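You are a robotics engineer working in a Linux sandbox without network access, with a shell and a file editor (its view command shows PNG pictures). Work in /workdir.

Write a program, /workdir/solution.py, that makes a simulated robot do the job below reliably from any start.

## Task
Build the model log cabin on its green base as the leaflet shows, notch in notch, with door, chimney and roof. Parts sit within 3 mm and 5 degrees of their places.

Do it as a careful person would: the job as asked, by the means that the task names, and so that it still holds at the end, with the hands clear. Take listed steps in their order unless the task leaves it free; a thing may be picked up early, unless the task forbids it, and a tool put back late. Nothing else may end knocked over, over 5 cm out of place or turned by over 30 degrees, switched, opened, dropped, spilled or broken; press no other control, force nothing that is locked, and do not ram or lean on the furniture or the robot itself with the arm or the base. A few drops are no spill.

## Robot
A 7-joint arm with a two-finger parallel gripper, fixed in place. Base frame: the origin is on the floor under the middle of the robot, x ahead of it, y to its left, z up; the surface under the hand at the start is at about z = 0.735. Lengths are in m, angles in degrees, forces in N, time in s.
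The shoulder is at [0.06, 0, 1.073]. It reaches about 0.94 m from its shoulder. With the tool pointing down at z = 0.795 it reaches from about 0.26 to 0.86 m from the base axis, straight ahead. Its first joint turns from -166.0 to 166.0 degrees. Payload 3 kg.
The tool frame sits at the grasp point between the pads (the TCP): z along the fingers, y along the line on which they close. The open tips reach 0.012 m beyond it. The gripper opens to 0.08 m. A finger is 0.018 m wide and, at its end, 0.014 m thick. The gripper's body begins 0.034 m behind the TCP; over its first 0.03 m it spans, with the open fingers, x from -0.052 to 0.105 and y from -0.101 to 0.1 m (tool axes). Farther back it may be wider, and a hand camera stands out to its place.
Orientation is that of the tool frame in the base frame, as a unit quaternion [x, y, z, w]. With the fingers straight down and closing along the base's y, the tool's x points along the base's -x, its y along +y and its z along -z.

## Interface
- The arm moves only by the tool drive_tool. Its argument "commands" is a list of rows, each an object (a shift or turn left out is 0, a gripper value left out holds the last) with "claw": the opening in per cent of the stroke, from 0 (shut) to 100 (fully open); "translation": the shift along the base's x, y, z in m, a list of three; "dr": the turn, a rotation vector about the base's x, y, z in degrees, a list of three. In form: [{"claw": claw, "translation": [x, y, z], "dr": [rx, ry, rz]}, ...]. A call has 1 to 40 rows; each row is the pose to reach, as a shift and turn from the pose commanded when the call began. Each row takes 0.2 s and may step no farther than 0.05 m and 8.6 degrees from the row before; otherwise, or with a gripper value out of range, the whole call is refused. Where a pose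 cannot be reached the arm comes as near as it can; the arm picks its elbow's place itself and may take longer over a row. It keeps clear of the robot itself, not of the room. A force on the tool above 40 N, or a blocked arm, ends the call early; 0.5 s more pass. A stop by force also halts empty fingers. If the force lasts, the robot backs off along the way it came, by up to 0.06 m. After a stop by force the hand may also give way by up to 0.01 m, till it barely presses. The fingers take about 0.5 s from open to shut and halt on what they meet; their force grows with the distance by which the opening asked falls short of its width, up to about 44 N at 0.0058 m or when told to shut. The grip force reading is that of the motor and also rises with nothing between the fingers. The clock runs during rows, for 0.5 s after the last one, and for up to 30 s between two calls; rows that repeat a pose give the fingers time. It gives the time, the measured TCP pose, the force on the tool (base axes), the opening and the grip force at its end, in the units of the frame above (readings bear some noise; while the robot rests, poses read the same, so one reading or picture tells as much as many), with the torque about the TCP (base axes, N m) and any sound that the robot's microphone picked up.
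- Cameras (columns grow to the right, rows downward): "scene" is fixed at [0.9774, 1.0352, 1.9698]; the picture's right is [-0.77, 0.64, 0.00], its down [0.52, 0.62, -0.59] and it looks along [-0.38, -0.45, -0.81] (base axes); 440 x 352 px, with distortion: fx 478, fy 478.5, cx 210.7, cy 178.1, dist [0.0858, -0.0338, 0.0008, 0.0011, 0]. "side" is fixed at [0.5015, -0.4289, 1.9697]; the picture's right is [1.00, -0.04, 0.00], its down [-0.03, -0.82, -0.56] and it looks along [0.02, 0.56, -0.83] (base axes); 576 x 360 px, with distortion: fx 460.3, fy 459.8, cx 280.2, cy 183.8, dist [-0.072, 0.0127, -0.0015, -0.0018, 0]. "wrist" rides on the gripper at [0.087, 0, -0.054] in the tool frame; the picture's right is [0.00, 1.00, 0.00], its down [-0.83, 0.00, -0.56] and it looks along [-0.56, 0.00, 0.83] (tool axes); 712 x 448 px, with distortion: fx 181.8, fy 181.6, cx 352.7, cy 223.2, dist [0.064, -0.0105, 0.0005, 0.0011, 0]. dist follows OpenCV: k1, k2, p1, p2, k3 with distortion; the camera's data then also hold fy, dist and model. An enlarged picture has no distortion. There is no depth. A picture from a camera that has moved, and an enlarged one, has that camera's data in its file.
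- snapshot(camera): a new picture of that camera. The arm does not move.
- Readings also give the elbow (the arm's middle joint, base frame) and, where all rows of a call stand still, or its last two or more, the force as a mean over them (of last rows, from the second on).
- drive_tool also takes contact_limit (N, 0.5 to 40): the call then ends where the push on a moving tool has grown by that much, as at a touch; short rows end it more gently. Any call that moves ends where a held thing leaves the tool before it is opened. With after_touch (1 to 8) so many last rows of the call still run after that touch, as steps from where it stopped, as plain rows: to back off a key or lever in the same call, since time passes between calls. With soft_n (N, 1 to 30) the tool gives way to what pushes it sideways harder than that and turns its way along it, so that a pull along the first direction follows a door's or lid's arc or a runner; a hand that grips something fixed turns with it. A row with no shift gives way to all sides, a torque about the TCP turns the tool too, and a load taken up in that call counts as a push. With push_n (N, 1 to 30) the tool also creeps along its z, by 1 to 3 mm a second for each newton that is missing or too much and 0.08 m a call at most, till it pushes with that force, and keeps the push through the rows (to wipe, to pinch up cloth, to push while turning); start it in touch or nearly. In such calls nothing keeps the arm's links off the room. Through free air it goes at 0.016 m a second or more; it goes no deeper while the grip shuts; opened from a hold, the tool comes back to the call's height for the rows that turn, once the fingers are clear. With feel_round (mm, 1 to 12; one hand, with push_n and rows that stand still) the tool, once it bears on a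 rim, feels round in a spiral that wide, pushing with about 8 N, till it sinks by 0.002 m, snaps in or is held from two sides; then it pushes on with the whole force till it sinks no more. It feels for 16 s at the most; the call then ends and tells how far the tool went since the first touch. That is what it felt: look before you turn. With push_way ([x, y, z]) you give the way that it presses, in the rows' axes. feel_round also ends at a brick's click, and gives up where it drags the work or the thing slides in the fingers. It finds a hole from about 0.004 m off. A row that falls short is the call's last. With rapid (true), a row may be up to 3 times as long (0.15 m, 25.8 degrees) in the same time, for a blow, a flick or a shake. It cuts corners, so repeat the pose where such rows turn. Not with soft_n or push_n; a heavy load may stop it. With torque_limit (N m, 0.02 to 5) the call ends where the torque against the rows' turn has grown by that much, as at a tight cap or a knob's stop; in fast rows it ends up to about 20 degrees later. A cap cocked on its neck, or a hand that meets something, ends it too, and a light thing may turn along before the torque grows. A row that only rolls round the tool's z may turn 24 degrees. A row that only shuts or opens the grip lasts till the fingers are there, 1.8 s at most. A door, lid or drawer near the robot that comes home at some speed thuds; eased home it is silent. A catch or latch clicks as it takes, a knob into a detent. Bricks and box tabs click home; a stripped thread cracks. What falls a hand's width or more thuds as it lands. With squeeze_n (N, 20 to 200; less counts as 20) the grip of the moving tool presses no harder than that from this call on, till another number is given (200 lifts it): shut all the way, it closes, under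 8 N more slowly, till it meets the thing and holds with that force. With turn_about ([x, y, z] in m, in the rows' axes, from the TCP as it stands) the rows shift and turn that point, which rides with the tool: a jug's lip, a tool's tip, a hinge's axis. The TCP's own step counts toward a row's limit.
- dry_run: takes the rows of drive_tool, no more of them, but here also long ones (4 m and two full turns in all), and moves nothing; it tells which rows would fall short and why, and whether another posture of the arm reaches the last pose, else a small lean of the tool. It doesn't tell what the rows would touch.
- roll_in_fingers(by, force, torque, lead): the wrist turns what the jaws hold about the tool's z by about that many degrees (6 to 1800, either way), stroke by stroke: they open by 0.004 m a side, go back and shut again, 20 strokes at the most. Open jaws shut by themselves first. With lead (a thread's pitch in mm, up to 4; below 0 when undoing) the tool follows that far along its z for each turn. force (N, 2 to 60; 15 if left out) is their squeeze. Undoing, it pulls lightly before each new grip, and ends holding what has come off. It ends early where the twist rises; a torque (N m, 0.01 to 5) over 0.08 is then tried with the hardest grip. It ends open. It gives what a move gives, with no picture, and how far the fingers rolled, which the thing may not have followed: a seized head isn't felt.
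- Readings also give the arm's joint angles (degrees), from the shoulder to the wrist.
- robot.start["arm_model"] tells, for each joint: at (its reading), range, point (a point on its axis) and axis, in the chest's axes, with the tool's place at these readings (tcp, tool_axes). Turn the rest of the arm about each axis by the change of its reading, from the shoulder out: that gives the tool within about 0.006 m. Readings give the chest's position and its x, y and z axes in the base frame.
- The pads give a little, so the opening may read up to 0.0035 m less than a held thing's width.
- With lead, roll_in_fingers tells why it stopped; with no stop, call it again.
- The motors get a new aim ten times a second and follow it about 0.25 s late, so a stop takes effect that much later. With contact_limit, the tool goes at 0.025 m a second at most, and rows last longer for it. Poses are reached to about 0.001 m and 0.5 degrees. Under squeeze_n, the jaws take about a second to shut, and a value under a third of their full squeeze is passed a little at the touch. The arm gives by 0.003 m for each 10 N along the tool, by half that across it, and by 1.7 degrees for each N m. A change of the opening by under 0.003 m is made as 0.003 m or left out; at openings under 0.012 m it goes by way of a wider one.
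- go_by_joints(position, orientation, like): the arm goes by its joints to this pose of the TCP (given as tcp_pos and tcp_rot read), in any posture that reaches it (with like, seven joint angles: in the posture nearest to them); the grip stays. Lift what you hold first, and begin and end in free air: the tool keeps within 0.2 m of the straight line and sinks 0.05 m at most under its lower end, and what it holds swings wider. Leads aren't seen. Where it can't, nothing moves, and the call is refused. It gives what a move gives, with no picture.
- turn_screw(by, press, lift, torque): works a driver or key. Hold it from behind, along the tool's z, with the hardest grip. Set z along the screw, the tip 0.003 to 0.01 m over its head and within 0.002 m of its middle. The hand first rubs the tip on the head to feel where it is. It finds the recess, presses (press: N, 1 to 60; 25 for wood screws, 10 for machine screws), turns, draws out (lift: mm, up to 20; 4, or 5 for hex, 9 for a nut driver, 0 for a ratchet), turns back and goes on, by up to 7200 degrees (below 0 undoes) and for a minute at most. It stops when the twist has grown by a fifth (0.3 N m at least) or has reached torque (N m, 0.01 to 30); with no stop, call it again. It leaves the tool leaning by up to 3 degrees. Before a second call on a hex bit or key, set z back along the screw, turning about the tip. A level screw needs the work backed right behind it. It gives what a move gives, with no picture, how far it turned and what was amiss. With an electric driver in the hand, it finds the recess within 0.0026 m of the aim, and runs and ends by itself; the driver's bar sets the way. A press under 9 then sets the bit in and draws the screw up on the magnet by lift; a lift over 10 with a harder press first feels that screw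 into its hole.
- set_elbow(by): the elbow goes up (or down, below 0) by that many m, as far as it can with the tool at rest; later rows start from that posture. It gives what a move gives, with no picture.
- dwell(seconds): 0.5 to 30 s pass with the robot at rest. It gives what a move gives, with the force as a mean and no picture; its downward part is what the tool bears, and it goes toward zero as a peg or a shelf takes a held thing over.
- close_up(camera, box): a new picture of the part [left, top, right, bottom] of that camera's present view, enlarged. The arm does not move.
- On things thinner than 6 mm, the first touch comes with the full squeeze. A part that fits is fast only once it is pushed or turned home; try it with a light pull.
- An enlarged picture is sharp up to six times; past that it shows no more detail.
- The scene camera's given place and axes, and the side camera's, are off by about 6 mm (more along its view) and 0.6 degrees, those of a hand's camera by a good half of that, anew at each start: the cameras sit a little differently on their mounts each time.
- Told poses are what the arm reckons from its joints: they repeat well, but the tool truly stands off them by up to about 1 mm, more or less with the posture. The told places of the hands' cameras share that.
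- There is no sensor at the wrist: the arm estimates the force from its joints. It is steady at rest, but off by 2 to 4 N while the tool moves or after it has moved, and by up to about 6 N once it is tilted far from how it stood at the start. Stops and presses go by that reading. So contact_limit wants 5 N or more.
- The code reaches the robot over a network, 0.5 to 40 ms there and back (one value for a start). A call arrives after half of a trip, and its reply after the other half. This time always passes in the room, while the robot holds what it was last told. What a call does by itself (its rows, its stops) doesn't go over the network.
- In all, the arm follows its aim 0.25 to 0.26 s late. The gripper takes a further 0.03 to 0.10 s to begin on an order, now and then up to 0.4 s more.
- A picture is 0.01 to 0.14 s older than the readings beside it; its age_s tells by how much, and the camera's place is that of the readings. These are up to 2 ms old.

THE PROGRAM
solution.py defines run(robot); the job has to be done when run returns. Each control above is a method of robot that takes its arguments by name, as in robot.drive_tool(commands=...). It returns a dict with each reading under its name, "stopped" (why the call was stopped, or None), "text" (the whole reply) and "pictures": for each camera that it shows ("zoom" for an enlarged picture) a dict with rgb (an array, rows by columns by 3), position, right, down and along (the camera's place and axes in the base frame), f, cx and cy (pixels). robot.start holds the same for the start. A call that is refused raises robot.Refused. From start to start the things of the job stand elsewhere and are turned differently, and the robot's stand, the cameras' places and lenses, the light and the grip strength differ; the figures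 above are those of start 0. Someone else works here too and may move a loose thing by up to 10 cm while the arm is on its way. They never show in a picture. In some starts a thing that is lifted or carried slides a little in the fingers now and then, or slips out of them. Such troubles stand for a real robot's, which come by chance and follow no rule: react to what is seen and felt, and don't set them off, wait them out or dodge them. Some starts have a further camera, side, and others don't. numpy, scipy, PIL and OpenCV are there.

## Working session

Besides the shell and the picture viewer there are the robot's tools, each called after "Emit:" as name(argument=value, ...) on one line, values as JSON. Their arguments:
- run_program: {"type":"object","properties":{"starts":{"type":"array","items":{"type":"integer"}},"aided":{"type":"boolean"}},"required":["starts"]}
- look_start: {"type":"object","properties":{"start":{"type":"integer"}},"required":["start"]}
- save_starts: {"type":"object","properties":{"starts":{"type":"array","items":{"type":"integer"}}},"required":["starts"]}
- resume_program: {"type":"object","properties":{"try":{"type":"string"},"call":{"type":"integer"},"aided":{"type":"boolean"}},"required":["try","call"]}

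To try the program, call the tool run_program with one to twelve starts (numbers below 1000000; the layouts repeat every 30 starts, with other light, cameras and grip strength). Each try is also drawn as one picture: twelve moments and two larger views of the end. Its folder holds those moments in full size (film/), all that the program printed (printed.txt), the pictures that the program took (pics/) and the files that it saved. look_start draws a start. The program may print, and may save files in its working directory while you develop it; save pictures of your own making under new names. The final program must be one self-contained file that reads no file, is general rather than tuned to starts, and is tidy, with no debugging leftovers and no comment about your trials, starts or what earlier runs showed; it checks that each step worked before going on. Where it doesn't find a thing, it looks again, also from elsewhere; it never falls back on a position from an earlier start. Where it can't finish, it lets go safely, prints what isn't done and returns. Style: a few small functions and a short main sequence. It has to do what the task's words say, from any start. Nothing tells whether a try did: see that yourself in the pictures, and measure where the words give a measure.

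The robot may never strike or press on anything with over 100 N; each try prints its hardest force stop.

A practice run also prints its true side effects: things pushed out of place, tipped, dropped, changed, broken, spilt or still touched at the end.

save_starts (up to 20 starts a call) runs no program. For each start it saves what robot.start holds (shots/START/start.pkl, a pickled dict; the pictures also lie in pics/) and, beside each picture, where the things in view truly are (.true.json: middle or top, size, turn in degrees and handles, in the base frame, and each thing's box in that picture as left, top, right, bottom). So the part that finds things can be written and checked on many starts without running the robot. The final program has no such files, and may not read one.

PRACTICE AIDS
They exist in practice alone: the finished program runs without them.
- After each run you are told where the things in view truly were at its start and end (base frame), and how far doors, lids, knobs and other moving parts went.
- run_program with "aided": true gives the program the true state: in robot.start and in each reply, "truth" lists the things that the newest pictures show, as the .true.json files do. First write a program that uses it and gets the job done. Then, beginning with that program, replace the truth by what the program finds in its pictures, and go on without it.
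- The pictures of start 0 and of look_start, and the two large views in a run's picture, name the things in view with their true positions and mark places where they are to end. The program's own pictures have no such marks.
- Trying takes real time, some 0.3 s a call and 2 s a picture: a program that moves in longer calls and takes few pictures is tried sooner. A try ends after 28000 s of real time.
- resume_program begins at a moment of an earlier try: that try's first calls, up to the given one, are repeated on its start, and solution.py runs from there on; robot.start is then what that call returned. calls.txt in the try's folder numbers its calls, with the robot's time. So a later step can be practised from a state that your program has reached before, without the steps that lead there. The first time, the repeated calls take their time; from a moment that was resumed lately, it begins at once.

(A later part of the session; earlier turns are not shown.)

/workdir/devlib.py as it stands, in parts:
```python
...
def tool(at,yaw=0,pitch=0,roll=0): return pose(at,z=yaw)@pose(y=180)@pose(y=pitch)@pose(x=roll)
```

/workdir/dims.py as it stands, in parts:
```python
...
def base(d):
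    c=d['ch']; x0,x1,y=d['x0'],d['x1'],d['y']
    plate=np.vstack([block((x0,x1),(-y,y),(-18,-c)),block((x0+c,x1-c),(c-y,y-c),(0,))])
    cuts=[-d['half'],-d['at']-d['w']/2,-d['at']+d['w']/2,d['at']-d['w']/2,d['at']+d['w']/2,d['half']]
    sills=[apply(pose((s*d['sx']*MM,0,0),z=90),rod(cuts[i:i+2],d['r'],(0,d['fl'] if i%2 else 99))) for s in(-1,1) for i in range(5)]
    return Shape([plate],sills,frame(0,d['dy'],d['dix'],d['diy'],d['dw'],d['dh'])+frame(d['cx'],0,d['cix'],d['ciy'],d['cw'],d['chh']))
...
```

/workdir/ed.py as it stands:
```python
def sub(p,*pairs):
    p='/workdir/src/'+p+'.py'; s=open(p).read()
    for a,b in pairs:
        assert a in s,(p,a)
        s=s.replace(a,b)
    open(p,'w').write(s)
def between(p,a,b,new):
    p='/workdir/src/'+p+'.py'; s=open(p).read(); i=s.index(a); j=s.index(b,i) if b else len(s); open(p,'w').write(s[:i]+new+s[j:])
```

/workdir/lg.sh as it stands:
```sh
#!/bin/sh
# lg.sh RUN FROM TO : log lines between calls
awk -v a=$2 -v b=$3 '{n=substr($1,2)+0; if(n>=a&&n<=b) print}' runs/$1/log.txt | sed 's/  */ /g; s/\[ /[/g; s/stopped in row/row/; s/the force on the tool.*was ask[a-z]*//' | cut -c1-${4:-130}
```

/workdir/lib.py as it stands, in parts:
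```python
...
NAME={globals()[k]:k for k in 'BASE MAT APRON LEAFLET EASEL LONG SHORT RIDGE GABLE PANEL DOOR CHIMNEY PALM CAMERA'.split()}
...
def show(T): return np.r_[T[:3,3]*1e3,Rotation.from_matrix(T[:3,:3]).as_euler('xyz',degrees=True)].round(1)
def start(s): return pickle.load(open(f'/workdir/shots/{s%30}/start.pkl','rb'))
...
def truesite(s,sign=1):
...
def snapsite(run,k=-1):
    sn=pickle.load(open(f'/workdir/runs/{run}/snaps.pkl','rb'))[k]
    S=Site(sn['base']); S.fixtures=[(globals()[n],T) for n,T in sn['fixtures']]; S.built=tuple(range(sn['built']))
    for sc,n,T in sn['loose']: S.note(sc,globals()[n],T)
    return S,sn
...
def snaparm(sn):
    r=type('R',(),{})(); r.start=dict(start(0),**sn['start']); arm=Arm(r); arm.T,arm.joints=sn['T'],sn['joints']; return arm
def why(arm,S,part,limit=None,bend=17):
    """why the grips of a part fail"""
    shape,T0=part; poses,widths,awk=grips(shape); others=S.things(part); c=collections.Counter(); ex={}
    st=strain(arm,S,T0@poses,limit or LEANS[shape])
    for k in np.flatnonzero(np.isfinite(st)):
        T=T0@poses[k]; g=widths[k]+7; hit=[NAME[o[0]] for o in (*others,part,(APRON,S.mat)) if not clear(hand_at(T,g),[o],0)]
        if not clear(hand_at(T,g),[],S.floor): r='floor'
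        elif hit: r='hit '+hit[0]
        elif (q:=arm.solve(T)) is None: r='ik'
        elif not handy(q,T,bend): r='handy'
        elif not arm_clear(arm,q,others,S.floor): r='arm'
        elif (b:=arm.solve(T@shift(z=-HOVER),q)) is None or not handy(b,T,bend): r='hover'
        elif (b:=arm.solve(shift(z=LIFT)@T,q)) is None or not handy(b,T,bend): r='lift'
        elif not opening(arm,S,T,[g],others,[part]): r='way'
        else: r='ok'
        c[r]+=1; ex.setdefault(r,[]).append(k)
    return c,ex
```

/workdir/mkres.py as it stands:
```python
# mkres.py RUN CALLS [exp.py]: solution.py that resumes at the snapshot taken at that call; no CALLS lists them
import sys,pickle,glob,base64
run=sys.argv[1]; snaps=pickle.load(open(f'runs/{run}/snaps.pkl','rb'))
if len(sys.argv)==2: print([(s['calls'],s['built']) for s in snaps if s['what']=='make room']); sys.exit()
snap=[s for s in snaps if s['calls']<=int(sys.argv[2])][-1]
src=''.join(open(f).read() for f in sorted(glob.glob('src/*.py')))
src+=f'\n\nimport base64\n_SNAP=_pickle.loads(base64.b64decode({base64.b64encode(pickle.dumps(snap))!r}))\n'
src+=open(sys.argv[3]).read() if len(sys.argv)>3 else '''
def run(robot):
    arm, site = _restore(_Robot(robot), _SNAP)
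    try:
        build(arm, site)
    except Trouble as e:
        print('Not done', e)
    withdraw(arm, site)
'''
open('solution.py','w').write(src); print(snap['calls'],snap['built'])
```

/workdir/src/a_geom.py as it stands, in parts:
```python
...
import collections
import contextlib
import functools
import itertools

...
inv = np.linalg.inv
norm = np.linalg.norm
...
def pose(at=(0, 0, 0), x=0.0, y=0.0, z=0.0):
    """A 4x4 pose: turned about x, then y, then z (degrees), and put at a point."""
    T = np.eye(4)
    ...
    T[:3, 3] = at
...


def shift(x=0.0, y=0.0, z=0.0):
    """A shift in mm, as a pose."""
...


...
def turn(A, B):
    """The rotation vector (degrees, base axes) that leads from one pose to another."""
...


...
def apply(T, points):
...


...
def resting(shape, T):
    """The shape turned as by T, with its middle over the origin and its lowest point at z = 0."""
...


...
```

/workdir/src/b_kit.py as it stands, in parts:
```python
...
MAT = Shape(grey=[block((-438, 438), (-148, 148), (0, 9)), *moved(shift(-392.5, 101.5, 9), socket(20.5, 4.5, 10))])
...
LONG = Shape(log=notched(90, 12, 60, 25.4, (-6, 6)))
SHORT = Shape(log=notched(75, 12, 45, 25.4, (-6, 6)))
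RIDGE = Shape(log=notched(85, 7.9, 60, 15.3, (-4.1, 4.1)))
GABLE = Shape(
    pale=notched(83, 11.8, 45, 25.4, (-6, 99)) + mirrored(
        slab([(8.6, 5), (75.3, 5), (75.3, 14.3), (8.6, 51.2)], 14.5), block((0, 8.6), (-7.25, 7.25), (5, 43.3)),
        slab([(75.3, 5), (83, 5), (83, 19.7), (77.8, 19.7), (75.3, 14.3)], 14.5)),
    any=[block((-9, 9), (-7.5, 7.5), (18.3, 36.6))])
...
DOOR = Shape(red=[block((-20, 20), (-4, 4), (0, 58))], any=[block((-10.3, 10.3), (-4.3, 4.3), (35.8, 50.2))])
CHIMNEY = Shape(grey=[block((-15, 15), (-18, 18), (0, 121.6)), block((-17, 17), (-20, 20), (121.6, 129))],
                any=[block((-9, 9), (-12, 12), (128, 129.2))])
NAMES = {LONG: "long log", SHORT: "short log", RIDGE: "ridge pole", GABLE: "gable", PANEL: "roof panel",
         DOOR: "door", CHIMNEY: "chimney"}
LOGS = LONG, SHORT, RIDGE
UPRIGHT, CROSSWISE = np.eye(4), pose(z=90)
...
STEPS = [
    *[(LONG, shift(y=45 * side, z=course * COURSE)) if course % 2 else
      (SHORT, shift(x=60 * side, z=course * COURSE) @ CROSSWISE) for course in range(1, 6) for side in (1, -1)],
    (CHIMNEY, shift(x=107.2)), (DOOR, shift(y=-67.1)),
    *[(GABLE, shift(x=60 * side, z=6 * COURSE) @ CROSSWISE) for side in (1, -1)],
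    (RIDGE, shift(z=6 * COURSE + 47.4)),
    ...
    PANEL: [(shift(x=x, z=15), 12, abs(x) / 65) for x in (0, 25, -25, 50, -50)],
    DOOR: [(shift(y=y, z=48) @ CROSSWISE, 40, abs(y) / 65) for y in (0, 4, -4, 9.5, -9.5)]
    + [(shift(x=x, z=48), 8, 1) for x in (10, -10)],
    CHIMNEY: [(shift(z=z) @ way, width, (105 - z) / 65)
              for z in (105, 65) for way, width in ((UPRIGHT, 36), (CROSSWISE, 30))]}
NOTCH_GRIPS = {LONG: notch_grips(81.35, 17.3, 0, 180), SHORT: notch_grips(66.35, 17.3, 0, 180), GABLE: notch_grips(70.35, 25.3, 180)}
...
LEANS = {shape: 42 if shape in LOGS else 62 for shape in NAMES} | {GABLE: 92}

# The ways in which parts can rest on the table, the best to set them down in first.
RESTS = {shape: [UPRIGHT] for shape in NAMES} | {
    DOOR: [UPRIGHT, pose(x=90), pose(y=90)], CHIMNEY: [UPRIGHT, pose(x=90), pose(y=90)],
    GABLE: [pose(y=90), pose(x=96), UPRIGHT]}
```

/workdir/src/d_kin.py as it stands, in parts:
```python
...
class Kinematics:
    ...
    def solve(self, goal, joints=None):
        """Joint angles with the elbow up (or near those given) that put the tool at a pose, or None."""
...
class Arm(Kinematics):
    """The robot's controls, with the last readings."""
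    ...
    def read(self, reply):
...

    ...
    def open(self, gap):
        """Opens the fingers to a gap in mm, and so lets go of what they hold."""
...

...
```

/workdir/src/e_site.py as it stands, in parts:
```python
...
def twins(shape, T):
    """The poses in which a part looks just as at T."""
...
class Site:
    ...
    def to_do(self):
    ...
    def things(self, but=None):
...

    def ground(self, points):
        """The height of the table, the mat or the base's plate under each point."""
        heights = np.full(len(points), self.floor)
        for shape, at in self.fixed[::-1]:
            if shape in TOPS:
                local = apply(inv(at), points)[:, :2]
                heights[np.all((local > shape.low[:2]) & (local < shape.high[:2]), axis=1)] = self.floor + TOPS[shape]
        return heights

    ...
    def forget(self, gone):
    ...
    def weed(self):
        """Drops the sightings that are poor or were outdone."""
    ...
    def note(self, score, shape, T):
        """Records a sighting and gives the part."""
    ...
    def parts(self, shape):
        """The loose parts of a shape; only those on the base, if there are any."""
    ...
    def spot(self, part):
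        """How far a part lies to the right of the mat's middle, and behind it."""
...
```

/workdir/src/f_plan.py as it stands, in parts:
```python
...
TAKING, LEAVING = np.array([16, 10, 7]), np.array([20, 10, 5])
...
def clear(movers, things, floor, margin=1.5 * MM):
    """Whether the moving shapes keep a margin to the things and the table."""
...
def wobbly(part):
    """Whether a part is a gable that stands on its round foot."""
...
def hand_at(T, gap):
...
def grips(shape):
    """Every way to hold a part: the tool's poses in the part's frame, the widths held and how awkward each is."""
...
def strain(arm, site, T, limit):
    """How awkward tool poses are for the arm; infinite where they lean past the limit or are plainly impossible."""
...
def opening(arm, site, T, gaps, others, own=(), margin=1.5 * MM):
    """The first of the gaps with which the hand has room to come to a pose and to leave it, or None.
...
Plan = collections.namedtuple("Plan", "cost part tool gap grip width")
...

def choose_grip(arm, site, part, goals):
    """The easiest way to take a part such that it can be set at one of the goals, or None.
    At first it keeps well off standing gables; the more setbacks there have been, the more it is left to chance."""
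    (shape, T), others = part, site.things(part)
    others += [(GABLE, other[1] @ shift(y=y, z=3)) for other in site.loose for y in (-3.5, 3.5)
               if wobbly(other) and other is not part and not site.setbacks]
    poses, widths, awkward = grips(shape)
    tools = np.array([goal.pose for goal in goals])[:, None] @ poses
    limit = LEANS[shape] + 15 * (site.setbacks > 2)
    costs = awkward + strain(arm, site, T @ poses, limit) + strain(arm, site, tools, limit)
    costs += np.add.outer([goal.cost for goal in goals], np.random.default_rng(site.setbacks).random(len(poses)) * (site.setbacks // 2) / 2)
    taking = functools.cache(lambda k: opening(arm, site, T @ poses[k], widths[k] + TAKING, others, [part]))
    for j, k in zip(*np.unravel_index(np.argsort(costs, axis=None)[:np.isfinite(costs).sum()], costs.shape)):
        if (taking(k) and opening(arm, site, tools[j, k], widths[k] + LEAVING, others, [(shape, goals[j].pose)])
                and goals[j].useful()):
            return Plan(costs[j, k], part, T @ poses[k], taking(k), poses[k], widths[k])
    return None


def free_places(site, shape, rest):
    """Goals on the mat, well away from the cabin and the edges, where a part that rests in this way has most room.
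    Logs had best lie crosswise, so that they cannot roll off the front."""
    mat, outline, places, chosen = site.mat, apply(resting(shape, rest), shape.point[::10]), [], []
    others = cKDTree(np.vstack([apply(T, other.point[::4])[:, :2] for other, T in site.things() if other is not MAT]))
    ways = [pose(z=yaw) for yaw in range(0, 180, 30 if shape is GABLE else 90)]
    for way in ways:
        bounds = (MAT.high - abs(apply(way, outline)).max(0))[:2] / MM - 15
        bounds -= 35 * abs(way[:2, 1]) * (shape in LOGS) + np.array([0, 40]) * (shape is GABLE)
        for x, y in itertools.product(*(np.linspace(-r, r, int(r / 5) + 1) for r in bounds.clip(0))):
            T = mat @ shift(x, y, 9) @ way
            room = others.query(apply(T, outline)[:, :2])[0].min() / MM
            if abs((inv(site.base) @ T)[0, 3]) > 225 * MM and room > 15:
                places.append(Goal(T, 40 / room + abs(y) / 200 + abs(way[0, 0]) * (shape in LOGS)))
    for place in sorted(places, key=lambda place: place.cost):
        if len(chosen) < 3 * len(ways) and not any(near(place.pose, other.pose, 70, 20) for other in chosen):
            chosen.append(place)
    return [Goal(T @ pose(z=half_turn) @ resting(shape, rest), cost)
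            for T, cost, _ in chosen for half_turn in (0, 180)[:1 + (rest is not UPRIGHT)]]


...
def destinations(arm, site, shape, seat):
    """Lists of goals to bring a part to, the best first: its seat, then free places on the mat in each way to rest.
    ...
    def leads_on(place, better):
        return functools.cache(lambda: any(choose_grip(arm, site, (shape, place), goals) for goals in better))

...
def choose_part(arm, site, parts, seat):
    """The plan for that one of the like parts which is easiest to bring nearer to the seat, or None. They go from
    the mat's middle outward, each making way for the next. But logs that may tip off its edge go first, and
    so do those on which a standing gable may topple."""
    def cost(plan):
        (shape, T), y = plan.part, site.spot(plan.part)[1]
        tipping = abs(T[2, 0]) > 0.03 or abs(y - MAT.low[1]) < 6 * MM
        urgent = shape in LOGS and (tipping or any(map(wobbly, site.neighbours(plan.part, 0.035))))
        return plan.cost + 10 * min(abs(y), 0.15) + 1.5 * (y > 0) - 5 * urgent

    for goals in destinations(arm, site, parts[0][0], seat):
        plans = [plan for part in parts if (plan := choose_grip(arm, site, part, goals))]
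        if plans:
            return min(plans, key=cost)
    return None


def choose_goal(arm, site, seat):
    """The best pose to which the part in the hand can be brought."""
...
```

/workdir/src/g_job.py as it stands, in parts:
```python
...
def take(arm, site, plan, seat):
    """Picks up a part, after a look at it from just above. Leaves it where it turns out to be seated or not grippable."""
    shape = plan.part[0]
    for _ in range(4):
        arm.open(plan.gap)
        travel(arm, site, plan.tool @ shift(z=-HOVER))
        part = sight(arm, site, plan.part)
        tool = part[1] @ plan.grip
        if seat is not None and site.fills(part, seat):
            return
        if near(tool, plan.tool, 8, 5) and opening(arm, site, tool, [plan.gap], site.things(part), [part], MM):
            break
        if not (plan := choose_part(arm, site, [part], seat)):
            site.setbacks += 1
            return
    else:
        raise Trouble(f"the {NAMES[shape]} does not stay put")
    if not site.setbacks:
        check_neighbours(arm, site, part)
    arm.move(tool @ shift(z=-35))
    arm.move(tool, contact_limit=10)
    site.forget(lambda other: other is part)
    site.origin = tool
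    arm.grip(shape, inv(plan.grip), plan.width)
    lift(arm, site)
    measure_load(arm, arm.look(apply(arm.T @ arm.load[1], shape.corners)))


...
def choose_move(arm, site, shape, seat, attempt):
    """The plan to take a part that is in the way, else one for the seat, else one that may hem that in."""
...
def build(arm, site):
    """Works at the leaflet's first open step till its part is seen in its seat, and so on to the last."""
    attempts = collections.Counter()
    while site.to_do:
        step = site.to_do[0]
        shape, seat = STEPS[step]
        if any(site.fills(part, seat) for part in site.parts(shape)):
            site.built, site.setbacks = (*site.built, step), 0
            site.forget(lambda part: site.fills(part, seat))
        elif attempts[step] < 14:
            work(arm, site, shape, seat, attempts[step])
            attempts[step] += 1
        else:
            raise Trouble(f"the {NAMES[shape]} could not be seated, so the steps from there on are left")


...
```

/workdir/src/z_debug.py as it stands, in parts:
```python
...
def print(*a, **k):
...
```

```bash
cd /workdir && cp -r src old/src_054 && cat > tmp/e.py <<'EOF'
from ed import *
between('f_plan','def choose_grip(','def free_places','''def choose_grips(arm, site, part, choices, swivel=0):
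    """For each list of goals, the easiest way to take a part such that it can be set at one of them, or None.
    With a swivel, the fingers come down that many degrees askew and turn the part as they shut.
    At first they keep well off standing gables; the more setbacks there have been, the more is left to chance."""
    @functools.cache
    def taking(k):
        free = not swivel or clear([(shape, shift(z=3) @ takes[k] @ inv(poses[k]))], others, site.floor, 0)
        return free and opening(arm, site, takes[k], np.minimum(widths[k] + abs(swivel) + TAKING, 80), others, [part])

    def choose(goals):
        tools = np.array([goal.pose for goal in goals])[:, None] @ poses
        costs = np.add.outer([goal.cost for goal in goals], effort) + strain(arm, site, tools, limit)
        for j, k in zip(*np.unravel_index(np.argsort(costs, axis=None)[:np.isfinite(costs).sum()], costs.shape)):
            if (taking(k) and opening(arm, site, tools[j, k], widths[k] + LEAVING, others, [(shape, goals[j].pose)])
                    and goals[j].useful()):
                return Plan(costs[j, k], part, takes[k], taking(k), poses[k], widths[k])
        return None

    (shape, T), others = part, site.things(part)
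    others += [(GABLE, other[1] @ shift(y=y, z=3)) for other in site.loose for y in (-3.5, 3.5)
               if wobbly(other) and other is not part and not site.setbacks]
    poses, widths, awkward = grips(shape)
    takes, limit = T @ poses, LEANS[shape] + 15 * (site.setbacks > 2)
    takes[:, :3, :3] = pose(z=swivel)[:3, :3] @ takes[:, :3, :3]
    chance = np.random.default_rng(site.setbacks).random(len(poses)) * (site.setbacks // 2) / 2
    effort = awkward + strain(arm, site, takes, limit) + chance
    return map(choose, choices)


''')
sub('f_plan',('''any(choose_grip(arm, site, (shape, place), goals) for goals in better))''','''any(choose_grips(arm, site, (shape, place), better)))'''),
('''    for goals in destinations(arm, site, parts[0][0], seat):
        plans = [plan for part in parts if (plan := choose_grip(arm, site, part, goals))]
        if plans:
            return min(plans, key=cost)
''','''    choices = list(destinations(arm, site, parts[0][0], seat))
    for swivel in (0, 15, -15, 30, -30, 45, -45):
        for plans in zip(*[choose_grips(arm, site, part, choices, swivel) for part in parts]):
            if any(plans):
                return min(filter(None, plans), key=cost)
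'''))
sub('g_job',("        tool = part[1] @ plan.grip\n","        tool = part[1] @ inv(plan.part[1]) @ plan.tool\n"))
sub('b_kit',("for z in (105, 65) for way","for z in (105, 65, 20) for way"),
('''    DOOR: [(shift(y=y, z=48) @ CROSSWISE, 40, abs(y) / 65) for y in (0, 4, -4, 9.5, -9.5)]
''','''    DOOR: [(shift(y=y, z=z) @ way, width, abs(y) / 65 + (z < 48)) for y in (0, 4, -4, 9.5, -9.5)
           for z, way, width in ((48, CROSSWISE, 40), (10, CROSSWISE, 40), (29, pose(x=90), 58))]
'''))
EOF
PYTHONPATH=. python tmp/e.py; export OMP_NUM_THREADS=1 OPENBLAS_NUM_THREADS=1
cat > t85.py <<'EOF'
exec(open('lib.py').read())
for run in sys.argv[1:]:
    S,sn=snapsite(run); arm=snaparm(sn); shape,seat=STEPS[S.to_do[0]]; t=time.time()
    try: plan=choose_move(arm,S,shape,seat,0)
    except Trouble as e: print(run,e,time.time()-t); continue
    B=inv(S.base); print(run,NAME[plan.part[0]],show(B@plan.part[1]),'->',show(B@plan.tool@inv(plan.grip)),'grip',show(plan.grip),'gap',plan.gap,'lean',round(np.degrees(np.arccos(-plan.tool[2,2]))),np.degrees(arm.solve(plan.tool)).round(),'%.0fs'%(time.time()-t))
EOF
python t85.py 054_start220 055_start222; python mkres.py 051_start210; ./lg.sh 053_start210 0 2000 | grep "sight long\|take long" | head -5
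```

```text
054_start220 no long log can be gripped 47.95290160179138
055_start222 no chimney can be gripped 0.7150123119354248
[(84, 0), (105, 1), (125, 2), (146, 3), (168, 4), (188, 5), (228, 6), (271, 7), (294, 8), (315, 9)]
c320 sight long log 0.07 [-393.2 133.6 -7.3 -48.1 7.8 142.6] pic0
c433 sight long log 0.64 [-371.7 187. -15. 95.4 -0.1 21.5] pic31
c435 sight long log 0.64 [-371.7 187.1 -15.4 96.1 -0.3 21.5] pic32
c435 take long log 5.99 [-439.3 136.6 -9.9 179.6 -36.1 111.7] [-81.4 8.2 21.5 180. 60. 90. ] 
```

```bash
cd /workdir && export OMP_NUM_THREADS=1 OPENBLAS_NUM_THREADS=1 && python - <<'EOF'
s=open('lib.py').read()
s=s.replace("def why(arm,S,part,limit=None,bend=17):","def why(arm,S,part,limit=None,bend=17,swivel=0):").replace("    st=strain(arm,S,T0@poses,limit or LEANS[shape])","    takes=T0@poses; takes[:,:3,:3]=pose(z=swivel)[:3,:3]@takes[:,:3,:3]; st=strain(arm,S,takes,limit or LEANS[shape])").replace("T=T0@poses[k]; g=widths[k]+7;","T=takes[k]; g=min(80,widths[k]+7+abs(swivel));").replace("        else: r='ok'","        elif swivel and not clear([(shape,shift(z=3)@T@inv(poses[k]))],others,S.floor,0): r='sweep'\n        else: r='ok'")
open('lib.py','w').write(s)
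EOF
cat > t86.py <<'EOF'
exec(open('lib.py').read())
for run in sys.argv[1:]:
    S,sn=snapsite(run); arm=snaparm(sn); shape,seat=STEPS[S.to_do[0]]; part=S.parts(shape)[0]
    print(run,[round(norm((apply(part[1],c)-arm.shoulder)[:2]),3) for c in (shape.low,shape.high)], S.floor, apply(part[1],shape.corners)[:,2].min())
    for sw in (0,15,-15,30,-30,45,-45):
        c,ex=why(arm,S,part,swivel=sw); print(sw,dict(c))
        for r in ('handy','hover','lift'):
            for k in ex.get(r,[])[::max(1,len(ex.get(r,[]))//3)]:
                T=part[1]@grips(shape)[0][k]; T[:3,:3]=pose(z=sw)[:3,:3]@T[:3,:3]; print('    ',r,round(np.degrees(np.arccos(-T[2,2]))),np.degrees(arm.solve(T)).round())
EOF
python t86.py 054_start220 055_start222
```

```text
054_start220 [np.float64(0.877), np.float64(0.824)] 0.7354264767755153 0.7350160971195764
0 {'floor': 320, 'hit EASEL': 4}
15 {'floor': 299, 'hit EASEL': 4}
-15 {'floor': 324, 'hit EASEL': 14, 'hit DOOR': 6}
30 {'floor': 314, 'hit EASEL': 1, 'ik': 1}
-30 {'floor': 334, 'hit DOOR': 11, 'hit EASEL': 16, 'ik': 4}
45 {'floor': 320, 'ik': 4, 'sweep': 1, 'hit EASEL': 4, 'hit DOOR': 3}
-45 {'floor': 360, 'hit DOOR': 8, 'hit APRON': 2, 'hit EASEL': 22, 'ik': 5}
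055_start222 [np.float64(0.952), np.float64(0.847)] 0.7355875259379442 0.742567342004816
0 {}
15 {}
-15 {'hit GABLE': 1, 'ik': 1, 'hit MAT': 4}
30 {}
-30 {'ik': 5, 'hit GABLE': 3, 'hit MAT': 6}
45 {}
-45 {'ik': 4, 'hit GABLE': 5, 'hit MAT': 6, 'hit CHIMNEY': 1}
```

```bash
cd /workdir && export OMP_NUM_THREADS=1 OPENBLAS_NUM_THREADS=1 && cat > tmp/e.py <<'EOF'
from ed import *
sub('f_plan',('def choose_grips(arm, site, part, choices, swivel=0):','def choose_grips(arm, site, part, choices, short=0, swivel=0):'),
('''    With a swivel, the fingers come down that many degrees askew and turn the part as they shut.
''','''    The fingers may stop short by some mm, or come down askew by some degrees and swivel the part as they shut.
'''),
('''    poses, widths, awkward = grips(shape)
    takes, limit''','''    poses, widths, awkward = grips(shape)
    poses = poses @ shift(z=-short)
    takes, limit'''),
('''    for swivel in (0, 15, -15, 30, -30, 45, -45):
        for plans in zip(*[choose_grips(arm, site, part, choices, swivel) for part in parts]):''',
'''    knacks = [(0, 0), (3, 0)][:1 + (parts[0][0] in LOGS)] + [(0, swivel) for swivel in (15, -15, 30, -30, 45, -45)]
    for knack in knacks:
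        for plans in zip(*[choose_grips(arm, site, part, choices, *knack) for part in parts]):'''))
EOF
PYTHONPATH=. python tmp/e.py
cat > t85.py <<'EOF'
exec(open('lib.py').read())
def play(arm,S,shape,seat,verbose=True,tries=9):
    B=inv(S.base); out=[]
    for attempt in range(tries):
        t=time.time()
        try: plan=choose_move(arm,S,shape,seat,attempt)
        except Trouble as e:
            out.append('-'); S.setbacks+=1; verbose and print('  ',e,'%.0fs'%(time.time()-t))
            if S.setbacks>3: break
            continue
        sh=plan.part[0]; S.forget(lambda p:p is plan.part); arm.load=sh,inv(plan.grip); arm.gap=arm.width=plan.width
        goal=choose_goal(arm,S,seat if sh is shape else None); sw=norm(turn(plan.part[1],plan.tool@inv(plan.grip)))
        out.append(NAME[sh][0]+(f'~{sw:.0f}' if sw>1 else ''))
        verbose and print('  ',NAME[sh],show(B@plan.part[1]).round(),'swivel %.0f'%sw,'grip',show(plan.grip).round(),'gap',plan.gap,'lean',round(np.degrees(np.arccos(-plan.tool[2,2]))),'->',show(B@goal).round(),'%.0fs'%(time.time()-t))
        if sh is shape and norm((goal-S.base@seat)[:3,3])<.02: return True,out
        S.note(1,sh,goal)
    return False,out
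if __name__=='__main__':
  for run in sys.argv[1:]:
    S,sn=snapsite(run); arm=snaparm(sn); shape,seat=STEPS[S.to_do[0]]; print(run)
    if '210' in run: S.forget(lambda p:p[0] is LONG); S.note(1,LONG,S.base@pose((-.3717,.187,-.015),95,0,21.5))
    play(arm,S,shape,seat)
EOF
(python t85.py 054_start220 055_start222 > tmp/a.txt & python t85.py 051_start210 > tmp/b.txt; wait); cat tmp/a.txt tmp/b.txt | sed 's/  */ /g'
```

```text
054_start220
 LONG [-397. 151. -15. 54. 1. 14.] swivel 0 grip [ 39. 7. 8. -139. -11. 170.] gap 30.0 lean 21 -> [ 0. 45. 64. 15. 0. 0.] 8s
055_start222
 no chimney can be gripped 1s
 GABLE [252. 81. -6. 0. -0. 0.] swivel 0 grip [ -3. 0. 34. 180. -45. 0.] gap 24.5 lean 45 -> [221. -70. 64. -65. 90. -65.] 3s
 GABLE [253. 31. -7. 0. 0. 0.] swivel 0 grip [ 37. 0. 29. 180. 15. 0.] gap 30.5 lean 15 -> [-245. 32. 64. -85. -90. 115.] 3s
 no chimney can be gripped 1s
 no chimney can be gripped 1s
 no chimney can be gripped 1s
051_start210
 no long log can be gripped 54s
 no long log can be gripped 53s
 no long log can be gripped 54s
 no long log can be gripped 53s
```

```bash
cd /workdir && export OMP_NUM_THREADS=1 OPENBLAS_NUM_THREADS=1 && cat > tmp/e.py <<'EOF'
from ed import *
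between('f_plan','    (shape, T), others = part, site.things(part)\n    others +=','def free_places','''    (shape, T), others, limit = part, site.things(part), LEANS[part[0]] + 15 * (site.setbacks > 2)
    others += [(GABLE, other[1] @ shift(y=y, z=3)) for other in site.loose for y in (-3.5, 3.5)
               if wobbly(other) and other is not part and not site.setbacks]
    poses, widths, awkward = grips(shape)
    poses = poses @ shift(z=-short)
    takes = T @ poses
    takes[:, :3, :3] = pose(z=swivel)[:3, :3] @ takes[:, :3, :3]
    chance = np.random.default_rng(site.setbacks).random(len(poses)) * (site.setbacks // 2) / 2
    effort = awkward + strain(arm, site, takes, limit) + chance
    poses, widths, takes, effort = (column[np.isfinite(effort)] for column in (poses, widths, takes, effort))
    return map(choose, choices)


''')
EOF
PYTHONPATH=. python tmp/e.py
cat > t86.py <<'EOF'
exec(open('lib.py').read())
for run in sys.argv[1:]:
    S,sn=snapsite(run); arm=snaparm(sn); shape,seat=STEPS[S.to_do[0]]
    if '210' in run: S.forget(lambda p:p[0] is LONG); S.note(1,LONG,S.base@pose((-.3717,.187,-.015),95,0,21.5))
    part=S.parts(shape)[0]; S.forget(lambda p:p[0] in (GABLE,DOOR))
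    print(run,[round(norm((apply(part[1],c)-arm.shoulder)[:2]),3) for c in (shape.low,shape.high)])
    for sw in (0,15,-15,30,-30,45,-45):
        c,ex=why(arm,S,part,LEANS[shape]+15,5,swivel=sw); print(sw,dict(c))
        for r in ('hit MAT','handy','hover','lift'):
            for k in ex.get(r,[])[::max(1,len(ex.get(r,[]))//3)]:
                T=part[1]@grips(shape)[0][k]; T[:3,:3]=pose(z=sw)[:3,:3]@T[:3,:3]; q=arm.solve(T); print('    ',r,show(grips(shape)[0][k]),round(np.degrees(np.arccos(-T[2,2]))),q is not None and np.degrees(q).round(),[round((apply(b,a.corners)[:,2].min()-S.floor)*1e3) for a,b in hand_at(T,60)])
EOF
python t86.py 055_start222 051_start210| sed 's/  */ /g'
```

```text
055_start222 [np.float64(0.952), np.float64(0.847)]
0 {}
15 {}
-15 {'ik': 2, 'hit MAT': 4, 'floor': 4}
 hit MAT [ -0. -2. 108.5 -180. 30. -90. ] 58 False [16, 5, 92]
 hit MAT [ -0. -4. 111.9 -180. 30. -90. ] 58 False [18, 7, 94]
 hit MAT [ -0. -2. 68.5 -180. 30. -90. ] 58 False [14, 4, 91]
 hit MAT [ -0. -4. 71.9 -180. 30. -90. ] 58 False [17, 6, 93]
30 {}
-30 {'ik': 6, 'hit MAT': 6, 'floor': 6, 'hit CHIMNEY': 2}
 hit MAT [ -0. -2. 108.5 -180. 30. -90. ] 58 False [16, 5, 92]
 hit MAT [ -0. -2. 68.5 -180. 30. -90. ] 58 False [14, 4, 91]
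 hit MAT [ -0. -2. 23.5 -180. 30. -90. ] 58 False [13, 2, 89]
45 {}
-45 {'ik': 4, 'arm': 1, 'hover': 1, 'hit MAT': 6, 'floor': 6, 'hit CHIMNEY': 4}
 hit MAT [ -0. -2. 108.5 -180. 30. -90. ] 58 [ 2. 90. 35. 50. -18. -8. -206.] [16, 5, 92]
 hit MAT [ -0. -2. 68.5 -180. 30. -90. ] 58 False [14, 4, 91]
 hit MAT [ -0. -2. 23.5 -180. 30. -90. ] 58 False [13, 2, 89]
 hover [ -0. -5.7 110.7 180. 45. -90. ] 43 [ 10. 79. 17. 53. 3. 8. -206.] [19, 27, 104]
051_start210 [np.float64(0.911), np.float64(0.882)]
0 {}
15 {'floor': 12}
-15 {'floor': 16}
30 {'floor': 30}
-30 {'floor': 35}
45 {'floor': 92}
-45 {'floor': 100, 'ik': 2}
```

```bash
cd /workdir && export OMP_NUM_THREADS=1 OPENBLAS_NUM_THREADS=1 && cat > t87.py <<'EOF'
# fallen door / chimney at random places: can the planner finish the step?
__name__='x'; exec(open('t85.py').read())
shape=globals()[sys.argv[1]]; step=[s for s,_ in STEPS].index(shape); rng=np.random.default_rng(int(sys.argv[2])); res=collections.Counter()
for n in range(int(sys.argv[3])):
    s=int(rng.integers(30)); S=truesite(s); r=type('R',(),{})(); r.start=start(s); arm=Arm(r)
    S.forget(lambda p:p[0] in (LONG,SHORT,RIDGE,shape)); S.built=tuple(range(step)); S.choose()
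    while True:
        x,y=rng.uniform(100,440)*(1 if shape is CHIMNEY else -1),rng.uniform(-130,100)
        T=S.base@shift(x,y,-18)@resting(shape,pose(z=rng.uniform(0,360))@RESTS[shape][1 if shape is DOOR else rng.integers(1,3)])
        if clear([(shape,shift(z=1)@T)],S.things(),0,0): break
    S.note(1,shape,T); S.setbacks=1; t=time.time()
    try: ok,out=play(arm,S,shape,STEPS[step][1],False)
    except Trouble as e: ok,out=False,[str(e)]
    res[ok,any('~' in o for o in out)]+=1
    if not ok or any('~' in o or o[0]!=NAME[shape][0] for o in out) or len(out)>3: print(s,ok,round(x),round(y),show(inv(S.base)@T)[3:].round(),'r%.2f'%norm((apply(T,shape.middle)-arm.shoulder)[:2]),*out,'%.0fs'%(time.time()-t),flush=True)
print(res)
EOF
(timeout 550 python t87.py CHIMNEY 0 60 > tmp/a.txt 2>&1 & timeout 550 python t87.py DOOR 0 60 > tmp/b.txt 2>&1; wait); cat tmp/a.txt tmp/b.txt | sed 's/  */ /g'
```

```text
20 True 364 61 [-93. 90. 0.] r0.80 G C C 5s
17 False 155 -49 [90. 0. 4.] r0.44 G G G G G G G G G 27s
Counter({(True, False): 59, (False, False): 1})
25 True -192 -121 [90. 0. 6.] r0.52 D D D D 18s
13 True -433 28 [ 90. 0. -126.] r0.83 D~15 D D 3s
21 False -294 -56 [ 90. 0. -146.] r0.57 D D D D D D D D D 16s
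7 False -217 -31 [ 90. -0. -12.] r0.60 D D D D D D D D D 9s
24 False -302 65 [90. 0. 52.] r0.63 D D D D D D D D D 9s
24 False -224 -112 [ 90. 0. -125.] r0.44 D D D D D D D D D 9s
Counter({(True, False): 55, (False, False): 4, (True, True): 1})
```

```bash
cd /workdir && export OMP_NUM_THREADS=1 OPENBLAS_NUM_THREADS=1 && cat > t88.py <<'EOF'
__name__='x'; exec(open('t85.py').read())
for shape,s,x,y,yaw in ((DOOR,7,-217,-31,-12),(DOOR,21,-294,-56,-146),(CHIMNEY,17,155,-49,4)):
    step=[s for s,_ in STEPS].index(shape); S=truesite(s); r=type('R',(),{})(); r.start=start(s); arm=Arm(r)
    S.forget(lambda p:p[0] in (LONG,SHORT,RIDGE,shape)); S.built=tuple(range(step)); S.choose()
    S.note(1,shape,S.base@shift(x,y,-18)@resting(shape,pose(z=yaw)@RESTS[shape][1])); S.setbacks=1; print(s); play(arm,S,shape,STEPS[step][1],True,4)
EOF
python t88.py | sed 's/  */ /g'
```

```text
7
 DOOR [-211. -3. -14. 90. 0. -12.] swivel 0 grip [ 0. 14. 48. 90. 90. 0.] gap 56 lean 0 -> [-230. -78. -14. 90. 0. 180.] 2s
 DOOR [-230. -78. -14. 90. 0. 180.] swivel 0 grip [ 0. 12. 51. -180. 45. 90.] gap 56 lean 45 -> [-230. -78. -14. 90. 0. 180.] 1s
 DOOR [-230. -78. -14. 90. 0. 180.] swivel 0 grip [ 0. 12. 51. -180. 45. 90.] gap 56 lean 45 -> [-230. -78. -14. 90. 0. 180.] 1s
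 DOOR [-230. -78. -14. 90. 0. 180.] swivel 0 grip [ 0. 12. 51. -180. 45. 90.] gap 56 lean 45 -> [-230. -78. -14. 90. 0. 180.] 1s
21
 DOOR [-278. -80. -14. 90. 0. -146.] swivel 0 grip [ 0. 14. 29. -90. 0. 180.] gap 74 lean 0 -> [-230. -78. -14. 90. 0. 180.] 2s
 DOOR [-230. -78. -14. 90. 0. 180.] swivel 0 grip [ 0. 14. 48. 90. 90. 0.] gap 56 lean 0 -> [-230. -78. -14. 90. 0. 180.] 2s
 DOOR [-230. -78. -14. 90. 0. 180.] swivel 0 grip [ 0. 14. 48. 90. 90. 0.] gap 56 lean 0 -> [-230. -78. -14. 90. 0. 180.] 2s
 DOOR [-230. -78. -14. 90. 0. 180.] swivel 0 grip [ 0. 14. 48. 90. 90. 0.] gap 56 lean 0 -> [-230. -78. -14. 90. 0. 180.] 2s
17
 GABLE [252. 30. -6. 0. 0. 0.] swivel 0 grip [ 2. 0. 34. 180. 30. 0.] gap 30.5 lean 30 -> [-239. -66. 65. -60. -90. 0.] 4s
 GABLE [252. 80. -6. 0. 0. 0.] swivel 0 grip [ 2. 0. 34. 180. 30. 0.] gap 30.5 lean 30 -> [273. -66. 65. -60. -90. 0.] 3s
 GABLE [273. -66. 65. -60. -90. 0.] swivel 0 grip [ 54. 0. 23. 180. 90. 0.] gap 30.5 lean 0 -> [273. -69. 65. -90. -90. 0.] 4s
 GABLE [273. -69. 65. -90. -90. 0.] swivel 0 grip [ 54. 0. 23. 180. 90. 0.] gap 30.5 lean 0 -> [273. -69. 65. -90. -90. 0.] 3s
```

```bash
cd /workdir && export OMP_NUM_THREADS=1 OPENBLAS_NUM_THREADS=1 && cat runs/0[3-5]*/printed.txt | grep slipped | sort | uniq -c; grep -l "door slipped\|chimney slipped\|panel slipped\|gable slipped" runs/0*/printed.txt | while read f; do echo $f $(grep -o "door slipped\|chimney slipped\|panel slipped\|gable slipped\|Not done" $f); done; ls -d runs/0{38,39,40,46,47,48,50,51,54}_* | wc -l; cat > t89.py <<'EOF'
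__name__='x'; exec(open('t85.py').read())
shape=DOOR; step=11
for s in (7,21,24,0,12,3):
    S=truesite(s); r=type('R',(),{})(); r.start=start(s); arm=Arm(r)
    S.forget(lambda p:p[0] in (LONG,SHORT,RIDGE,shape)); S.built=tuple(range(step)); S.choose()
    g=shift(y=9.5,z=52)@CROSSWISE@pose(y=180+45)@shift(z=-4); out=[]
    for T in [S.base@STEPS[step][1]]+[p.pose for p in free_places(S,DOOR,UPRIGHT)]:
      for tw in twins(DOOR,T):
        for fl in (0,180):
          tool=tw@g@pose(z=fl)
          if tool[2,0]<0:
            q=arm.solve(tool); out.append((show(inv(S.base)@tw)[[0,1,5]].round().astype(int).tolist(),None if q is None else np.degrees(q[[2,4,5,6]]).round().astype(int).tolist(),opening(arm,S,tool,[50],S.things())))
    print(s,*out[:8],sep='\n   ')
    if s==24: break
print(np.degrees(arm.limits).round())
EOF
python t89.py | sed 's/  */ /g'
```

```text
      2 Trying again: the chimney slipped out of the fingers
      5 Trying again: the door slipped out of the fingers
     13 Trying again: the gable slipped out of the fingers
     32 Trying again: the long log slipped out of the fingers
      4 Trying again: the ridge pole slipped out of the fingers
      7 Trying again: the roof panel slipped out of the fingers
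     25 Trying again: the short log slipped out of the fingers
runs/028_start17/printed.txt door slipped Not done
runs/028_start22/printed.txt door slipped Not done
runs/038_start22/printed.txt panel slipped Not done
runs/039_start10/printed.txt chimney slipped door slipped
runs/039_start22/printed.txt door slipped
runs/039_start6/printed.txt door slipped gable slipped Not done
runs/040_start37/printed.txt panel slipped
runs/040_start49/printed.txt panel slipped
runs/040_start51/printed.txt gable slipped gable slipped
runs/046_start43/printed.txt door slipped Not done
runs/046_start64/printed.txt panel slipped
runs/046_start65/printed.txt gable slipped panel slipped
runs/046_start66/printed.txt gable slipped Not done
runs/047_start77/printed.txt gable slipped gable slipped gable slipped Not done
runs/048_start122/printed.txt gable slipped Not done
runs/048_start140/printed.txt panel slipped
runs/048_start145/printed.txt gable slipped gable slipped gable slipped
runs/050_start200/printed.txt gable slipped Not done
runs/051_start200/printed.txt panel slipped
runs/053_start210/printed.txt door slipped Not done
runs/054_start222/printed.txt chimney slipped Not done
102
7
 ([0, -67, 0], [1, 7, 84, -173], None)
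 ([0, -67, 180], None, None)
 ([-225, -49, 90], None, None)
 ([-225, -49, -90], [13, 83, 33, -140], None)
 ([-230, -54, 0], [4, 17, 92, -157], 50)
 ([-230, -54, 180], [-51, 6, -18, 63], None)
 ([244, -64, 0], [-1, -8, 83, -188], None)
 ([244, -64, 180], None, None)
21
 ([0, -67, 0], [-1, -4, 91, -185], None)
 ([0, -67, 180], None, None)
 ([-225, -49, 90], None, None)
 ([-225, -49, -90], [13, 62, 44, -140], None)
 ([-230, -44, 0], [2, 7, 95, -170], 50)
 ([-230, -44, 180], None, None)
 ([264, -75, 0], [-4, -16, 98, -204], None)
 ([264, -75, 180], [49, -4, -17, -61], None)
24
 ([0, -67, 0], [0, 2, 77, -178], None)
 ([0, -67, 180], None, None)
 ([-225, -49, 90], None, None)
 ([-225, -49, -90], [12, 88, 37, -151], None)
 ([-230, -44, 0], [3, 15, 81, -164], 50)
 ([-230, -44, 180], None, None)
 ([244, -75, 0], [-2, -15, 76, -193], None)
 ([244, -75, 180], None, None)
[[-161. 161.]
 [ -96. 96.]
 [-161. 161.]
 [ 34. 173.]
 [-161. 161.]
 [ -30. 176.]
 [-206. 116.]]
```

```bash
cd /workdir && export OMP_NUM_THREADS=1 OPENBLAS_NUM_THREADS=1 && cat > tmp/e.py <<'EOF'
from ed import *
sub('a_geom',("import contextlib\n","import contextlib\nimport copy\n"))
sub('e_site',('''    def ground(self, points):''','''    def without(self, part):
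        """The site as it is once a part has been picked up."""
        site = copy.copy(self)
        site.loose = [other for other in self.loose if other is not part]
        return site

    def ground(self, points):'''))
sub('f_plan',('''    choices = list(destinations(arm, site, parts[0][0], seat))
    knacks = [(0, 0), (3, 0)][:1 + (parts[0][0] in LOGS)] + [(0, swivel) for swivel in (15, -15, 30, -30, 45, -45)]
    for knack in knacks:
        for plans in zip(*[choose_grips(arm, site, part, choices, *knack) for part in parts]):''',
'''    shape = parts[0][0]
    for knack in [(short, 0) for short in SHORTS[shape]] + [(0, swivel) for swivel in (15, -15, 30, -30)]:
        for plans in zip(*[choose_grips(arm, site, part, destinations(arm, site.without(part), shape, seat), *knack) for part in parts]):'''))
sub('b_kit',('''# The ways in which parts can rest''','''# By how many mm the fingers may stop short of their usual hold where they have no room for it.
SHORTS = {shape: (0, 3) if shape in LOGS else (0,) for shape in NAMES} | {CHIMNEY: (0, 8)}

# The ways in which parts can rest'''),("((48, CROSSWISE, 40), (10,","((48 + abs(y) / 2.4, CROSSWISE, 40), (10,"))
sub('g_job',('''            attempts[step] += 1
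''','''            attempts[step] += 1
            site.setbacks = max(site.setbacks, attempts[step] - 4)
'''))
EOF
PYTHONPATH=. python tmp/e.py; sed -i 's/^        t=time.time()$/        t=time.time(); S.setbacks=max(S.setbacks,attempt-4)/; s/if S.setbacks>3: break/if out[-4:].count("-")>2: break/; s/tries=9/tries=12/' t85.py
(timeout 550 python t87.py CHIMNEY 0 100 > tmp/a.txt 2>&1 & timeout 550 python t87.py DOOR 0 100 > tmp/b.txt 2>&1; wait); cat tmp/a.txt tmp/b.txt | sed 's/  */ /g'
```

```text
20 True 364 61 [-93. 90. 0.] r0.80 G C C 6s
17 False 155 -49 [90. 0. 4.] r0.44 G G G G G G G G G G G G 67s
4 True 388 93 [-159. 90. 0.] r0.84 G C~30 7s
Counter({(True, False): 98, (False, False): 1, (True, True): 1})
13 True -433 28 [ 90. 0. -126.] r0.83 D~15 D D 3s
11 True -143 37 [ 90. 0. 101.] r0.69 D D D D D D D D D D 64s
23 True -166 94 [ 90. 0. -118.] r0.70 D~15 D D 4s
11 True -368 10 [90. 0. 69.] r0.75 D D D D D D D D D D 64s
11 True -203 -4 [ 90. 0. -140.] r0.67 D D D D D D D D D D 65s
Counter({(True, False): 98, (True, True): 2})
```

```bash
cd /workdir && export OMP_NUM_THREADS=1 OPENBLAS_NUM_THREADS=1 && sed -i 's/^for shape,s,x,y,yaw in .*/for shape,s,x,y,yaw in ((DOOR,11,-203,-4,-140),):/; s/True,4)/True,12)/' t88.py; sed -i 's/for s in (7,21,24,0,12,3)/for s in (11,)/; s/out\[:8\]/out/' t89.py; (python t88.py > tmp/a.txt & python t89.py > tmp/b.txt; wait); cat tmp/a.txt tmp/b.txt | sed 's/  */ /g'
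```

```text
11
 DOOR [-184. -26. -14. 90. 0. -140.] swivel 0 grip [ 0. 14. 52. 90. 90. 0.] gap 56 lean 0 -> [-230. -78. -14. 90. 0. 180.] 9s
 DOOR [-230. -78. -14. 90. 0. 180.] swivel 0 grip [ 0. 14. 52. 90. 90. 0.] gap 56 lean 0 -> [-230. -78. -14. 90. 0. 180.] 9s
 DOOR [-230. -78. -14. 90. 0. 180.] swivel 0 grip [ 0. 14. 52. 90. 90. 0.] gap 56 lean 0 -> [-230. -78. -14. 90. 0. 180.] 9s
 DOOR [-230. -78. -14. 90. 0. 180.] swivel 0 grip [ 0. 14. 52. 90. 90. 0.] gap 56 lean 0 -> [-230. -78. -14. 90. 0. 180.] 9s
 DOOR [-230. -78. -14. 90. 0. 180.] swivel 0 grip [ 0. 14. 52. 90. 90. 0.] gap 56 lean 0 -> [-230. -78. -14. 90. 0. 180.] 9s
 DOOR [-230. -78. -14. 90. 0. 180.] swivel 0 grip [ 0. 14. 52. 90. 90. 0.] gap 56 lean 0 -> [-230. -78. -14. 90. 0. 180.] 9s
 DOOR [-230. -78. -14. 90. 0. 180.] swivel 0 grip [ 0. 14. 52. 90. 90. 0.] gap 56 lean 0 -> [-230. -78. -14. 90. 0. 180.] 9s
 DOOR [-230. -78. -14. 90. 0. 180.] swivel 0 grip [ 0. 14. 52. 90. -90. 0.] gap 56 lean 0 -> [244. -72. -14. 90. 0. 0.] 4s
 DOOR [244. -72. -14. 90. 0. 0.] swivel 0 grip [ 0. 13. 54. -180. -60. -90.] gap 56 lean 30 -> [-225. -49. -18. 0. 0. 90.] 1s
 DOOR [-225. -49. -18. 0. 0. 90.] swivel 0 grip [ -0. -4. 54. 180. 0. -90.] gap 56 lean 0 -> [ 0. -67. 0. 0. 0. 0.] 0s
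11
 ([0, -67, 0], [0, 1, 99, -179], None)
 ([0, -67, 180], None, None)
 ([-225, -49, 90], None, None)
 ([-225, -49, -90], [15, 62, 40, -131], None)
 ([-230, -44, 0], None, None)
 ([-230, -44, 180], [-38, 8, -25, 40], None)
 ([415, -44, 0], None, None)
 ([415, -44, 180], [48, 22, -6, -81], None)
 ([431, -28, 90], [-19, -57, 32, 115], None)
 ([431, -28, -90], None, None)
 ([274, -75, 0], [-3, -12, 104, -198], None)
 ([274, -75, 180], [38, -12, -26, -38], None)
 ([344, -54, 0], None, None)
 ([344, -54, 180], [46, 2, -16, -60], None)
[[-161. 161.]
 [ -96. 96.]
 [-161. 161.]
 [ 34. 173.]
 [-161. 161.]
 [ -30. 176.]
 [-206. 116.]]
```

```bash
cd /workdir && export OMP_NUM_THREADS=1 OPENBLAS_NUM_THREADS=1 && cat > tmp/e.py <<'EOF'
from ed import *
sub('f_plan',("30 if shape is GABLE else 90)]","30 if shape in (GABLE, DOOR) else 90)]"))
EOF
PYTHONPATH=. python tmp/e.py
(timeout 570 python t87.py DOOR 1 80 > tmp/a.txt 2>&1 & timeout 570 python t87.py DOOR 0 80 > tmp/b.txt 2>&1; wait); cat tmp/a.txt tmp/b.txt | sed 's/  */ /g'; for r in 039_start10 039_start22 039_start6 046_start43; do echo $r; grep -A14 "door slipped" runs/$r/log.txt | grep "sight door\|seated door" | sed 's/  */ /g' | cut -c1-90; done
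```

```text
23 True -151 92 [ 90. 0. 145.] r0.70 D D D D 8s
10 True -138 -23 [90. 0. 33.] r0.58 D~15 D D 8s
Counter({(True, False): 79, (True, True): 1})
13 True -433 28 [ 90. 0. -126.] r0.83 D~15 D D 6s
Counter({(True, False): 79, (True, True): 1})
039_start10
c496 sight door 0.8 [ 263.1 -180. 1.2 -31.2 89.6 -31. ] pic115
c513 seated door 0.73 [-234.3 18.6 -17.9 -0. 0.3 0.1] [-4.8 -0.4 0.1 0. 0.3 0.3] pic118
c518 sight door 0.73 [-233.3 19.6 -18.6 0.9 0. 0. ] pic119
039_start22
c337 sight door 0.82 [-379.5 52.5 -18.5 0.3 0.2 0.2] pic75
c353 seated door 0.78 [ 0.1 -68.2 -0.1 -0.9 0. 0.6] [ 0.2 -1.5 -0.1 -0.9 0. 0.6] pic78
039_start6
c559 sight door 0.7 [-329.5 48.6 1.8 -174.3 -89.1 -1. ] pic143
c562 sight door 0.82 [-330. 48.3 1.1 32. -89.5 152.7] pic144
c581 seated door 0.79 [ 258.2 -162.7 -20.1 -0.3 0.7 90.4] [-1.3 0.1 -2.1 -0.3 0.7 0.4] pic
c586 sight door 0.65 [ 257.6 -163. -18.7 0.5 0.1 90. ] pic148
046_start43
c654 sight door 0.8 [-377.5 51. -13.8 -12.9 -13.2 3.1] pic203
c668 seated door 0.82 [-254.9 -49. -18. -0.1 -0. -90.3] [ 0.7 0.5 -0. -0.1 -0. -0.1] pic20
c699 sight door 0.82 [-255.3 -49.1 -17.9 1.7 -0. 89.6] pic217
```

```bash
cd /workdir && export OMP_NUM_THREADS=1 OPENBLAS_NUM_THREADS=1 && cat > t90.py <<'EOF'
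# a fallen part at random places: can the planner finish the step?  t90.py SEED N STEPS...
__name__='x'; exec(open('t85.py').read())
res=collections.Counter(); V=os.environ.get('V')
for n in range(int(sys.argv[1]),int(sys.argv[1])+int(sys.argv[2])):
    rng=np.random.default_rng(n); step=int(rng.choice(sys.argv[3:])); shape=STEPS[step][0]
    s=int(rng.integers(30)); S=truesite(s); r=type('R',(),{})(); r.start=start(s); arm=Arm(r)
    S.sightings=[(1+abs(S.spot(p)[1]-.02)*(S.spot(p)[1]<.14),p) for _,p in S.sightings]; S.built=tuple(range(step)); S.choose(); S.weed()
    if step>2 or shape is RIDGE: S.forget(lambda p:p[0] is RIDGE)
    if shape is not RIDGE: g=S.parts(shape)[-1]; S.forget(lambda p:p is g)
    if step>10: S.forget(lambda p:p[0] in (LONG,SHORT))
    while True:
        x,y=rng.uniform(0,400)*(1 if shape in (SHORT,GABLE) else -1 if shape is LONG else rng.choice([1,-1])),rng.uniform(-170,90)
        rest=pose(x=96) if shape is GABLE else pose(x=rng.uniform(0,180)) if shape in LOGS else UPRIGHT
        T=S.base@shift(x,y,-18)@resting(shape,pose(z=rng.uniform(0,360))@rest)
        if clear([(shape,shift(z=1)@T)],S.things(),0,0): break
    part=S.note(2,shape,T); S.setbacks=1; t=time.time(); plain=S.parts
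    olds=[p for p in S.loose if p is not part]; S.parts=lambda sh:[p for p in plain(sh) if not any(p is o for o in olds)]
    try: ok,out=play(arm,S,shape,STEPS[step][1],V,8)
    except Trouble as e: ok,out=False,[str(e)]
    res[ok,any('~' in o for o in out)]+=1
    if not ok or any('~' in o for o in out) or len(out)>3: print(n,'L',s,'step',step,ok,round(x),round(y),show(inv(S.base)@T)[3:].round(),'r%.2f'%norm((apply(T,shape.middle)-arm.shoulder)[:2]),*out,'%.0fs'%(time.time()-t),flush=True)
    if n%10==9: print(dict(res),file=open(f'tmp/res{sys.argv[3]}.txt','w'))
print(res)
EOF
(timeout 570 python t90.py 0 60 12 13 > tmp/a.txt 2>&1 & timeout 570 python t90.py 0 200 1 3 4 5 6 7 8 9 14 15 16 > tmp/b.txt 2>&1; wait); cat tmp/a.txt tmp/res12.txt tmp/b.txt tmp/res1.txt | sed 's/  */ /g'
```

```text
{(True, False): 40}
20 L 8 step 15 False 29 -144 [ 0. 0. -5.] r0.39 - - - 8s
25 L 4 step 7 False 0 -114 [66. 0. 1.] r0.52 L L - - - 70s
Counter({(True, False): 198, (False, False): 2})
{(True, False): 198, (False, False): 2}
```

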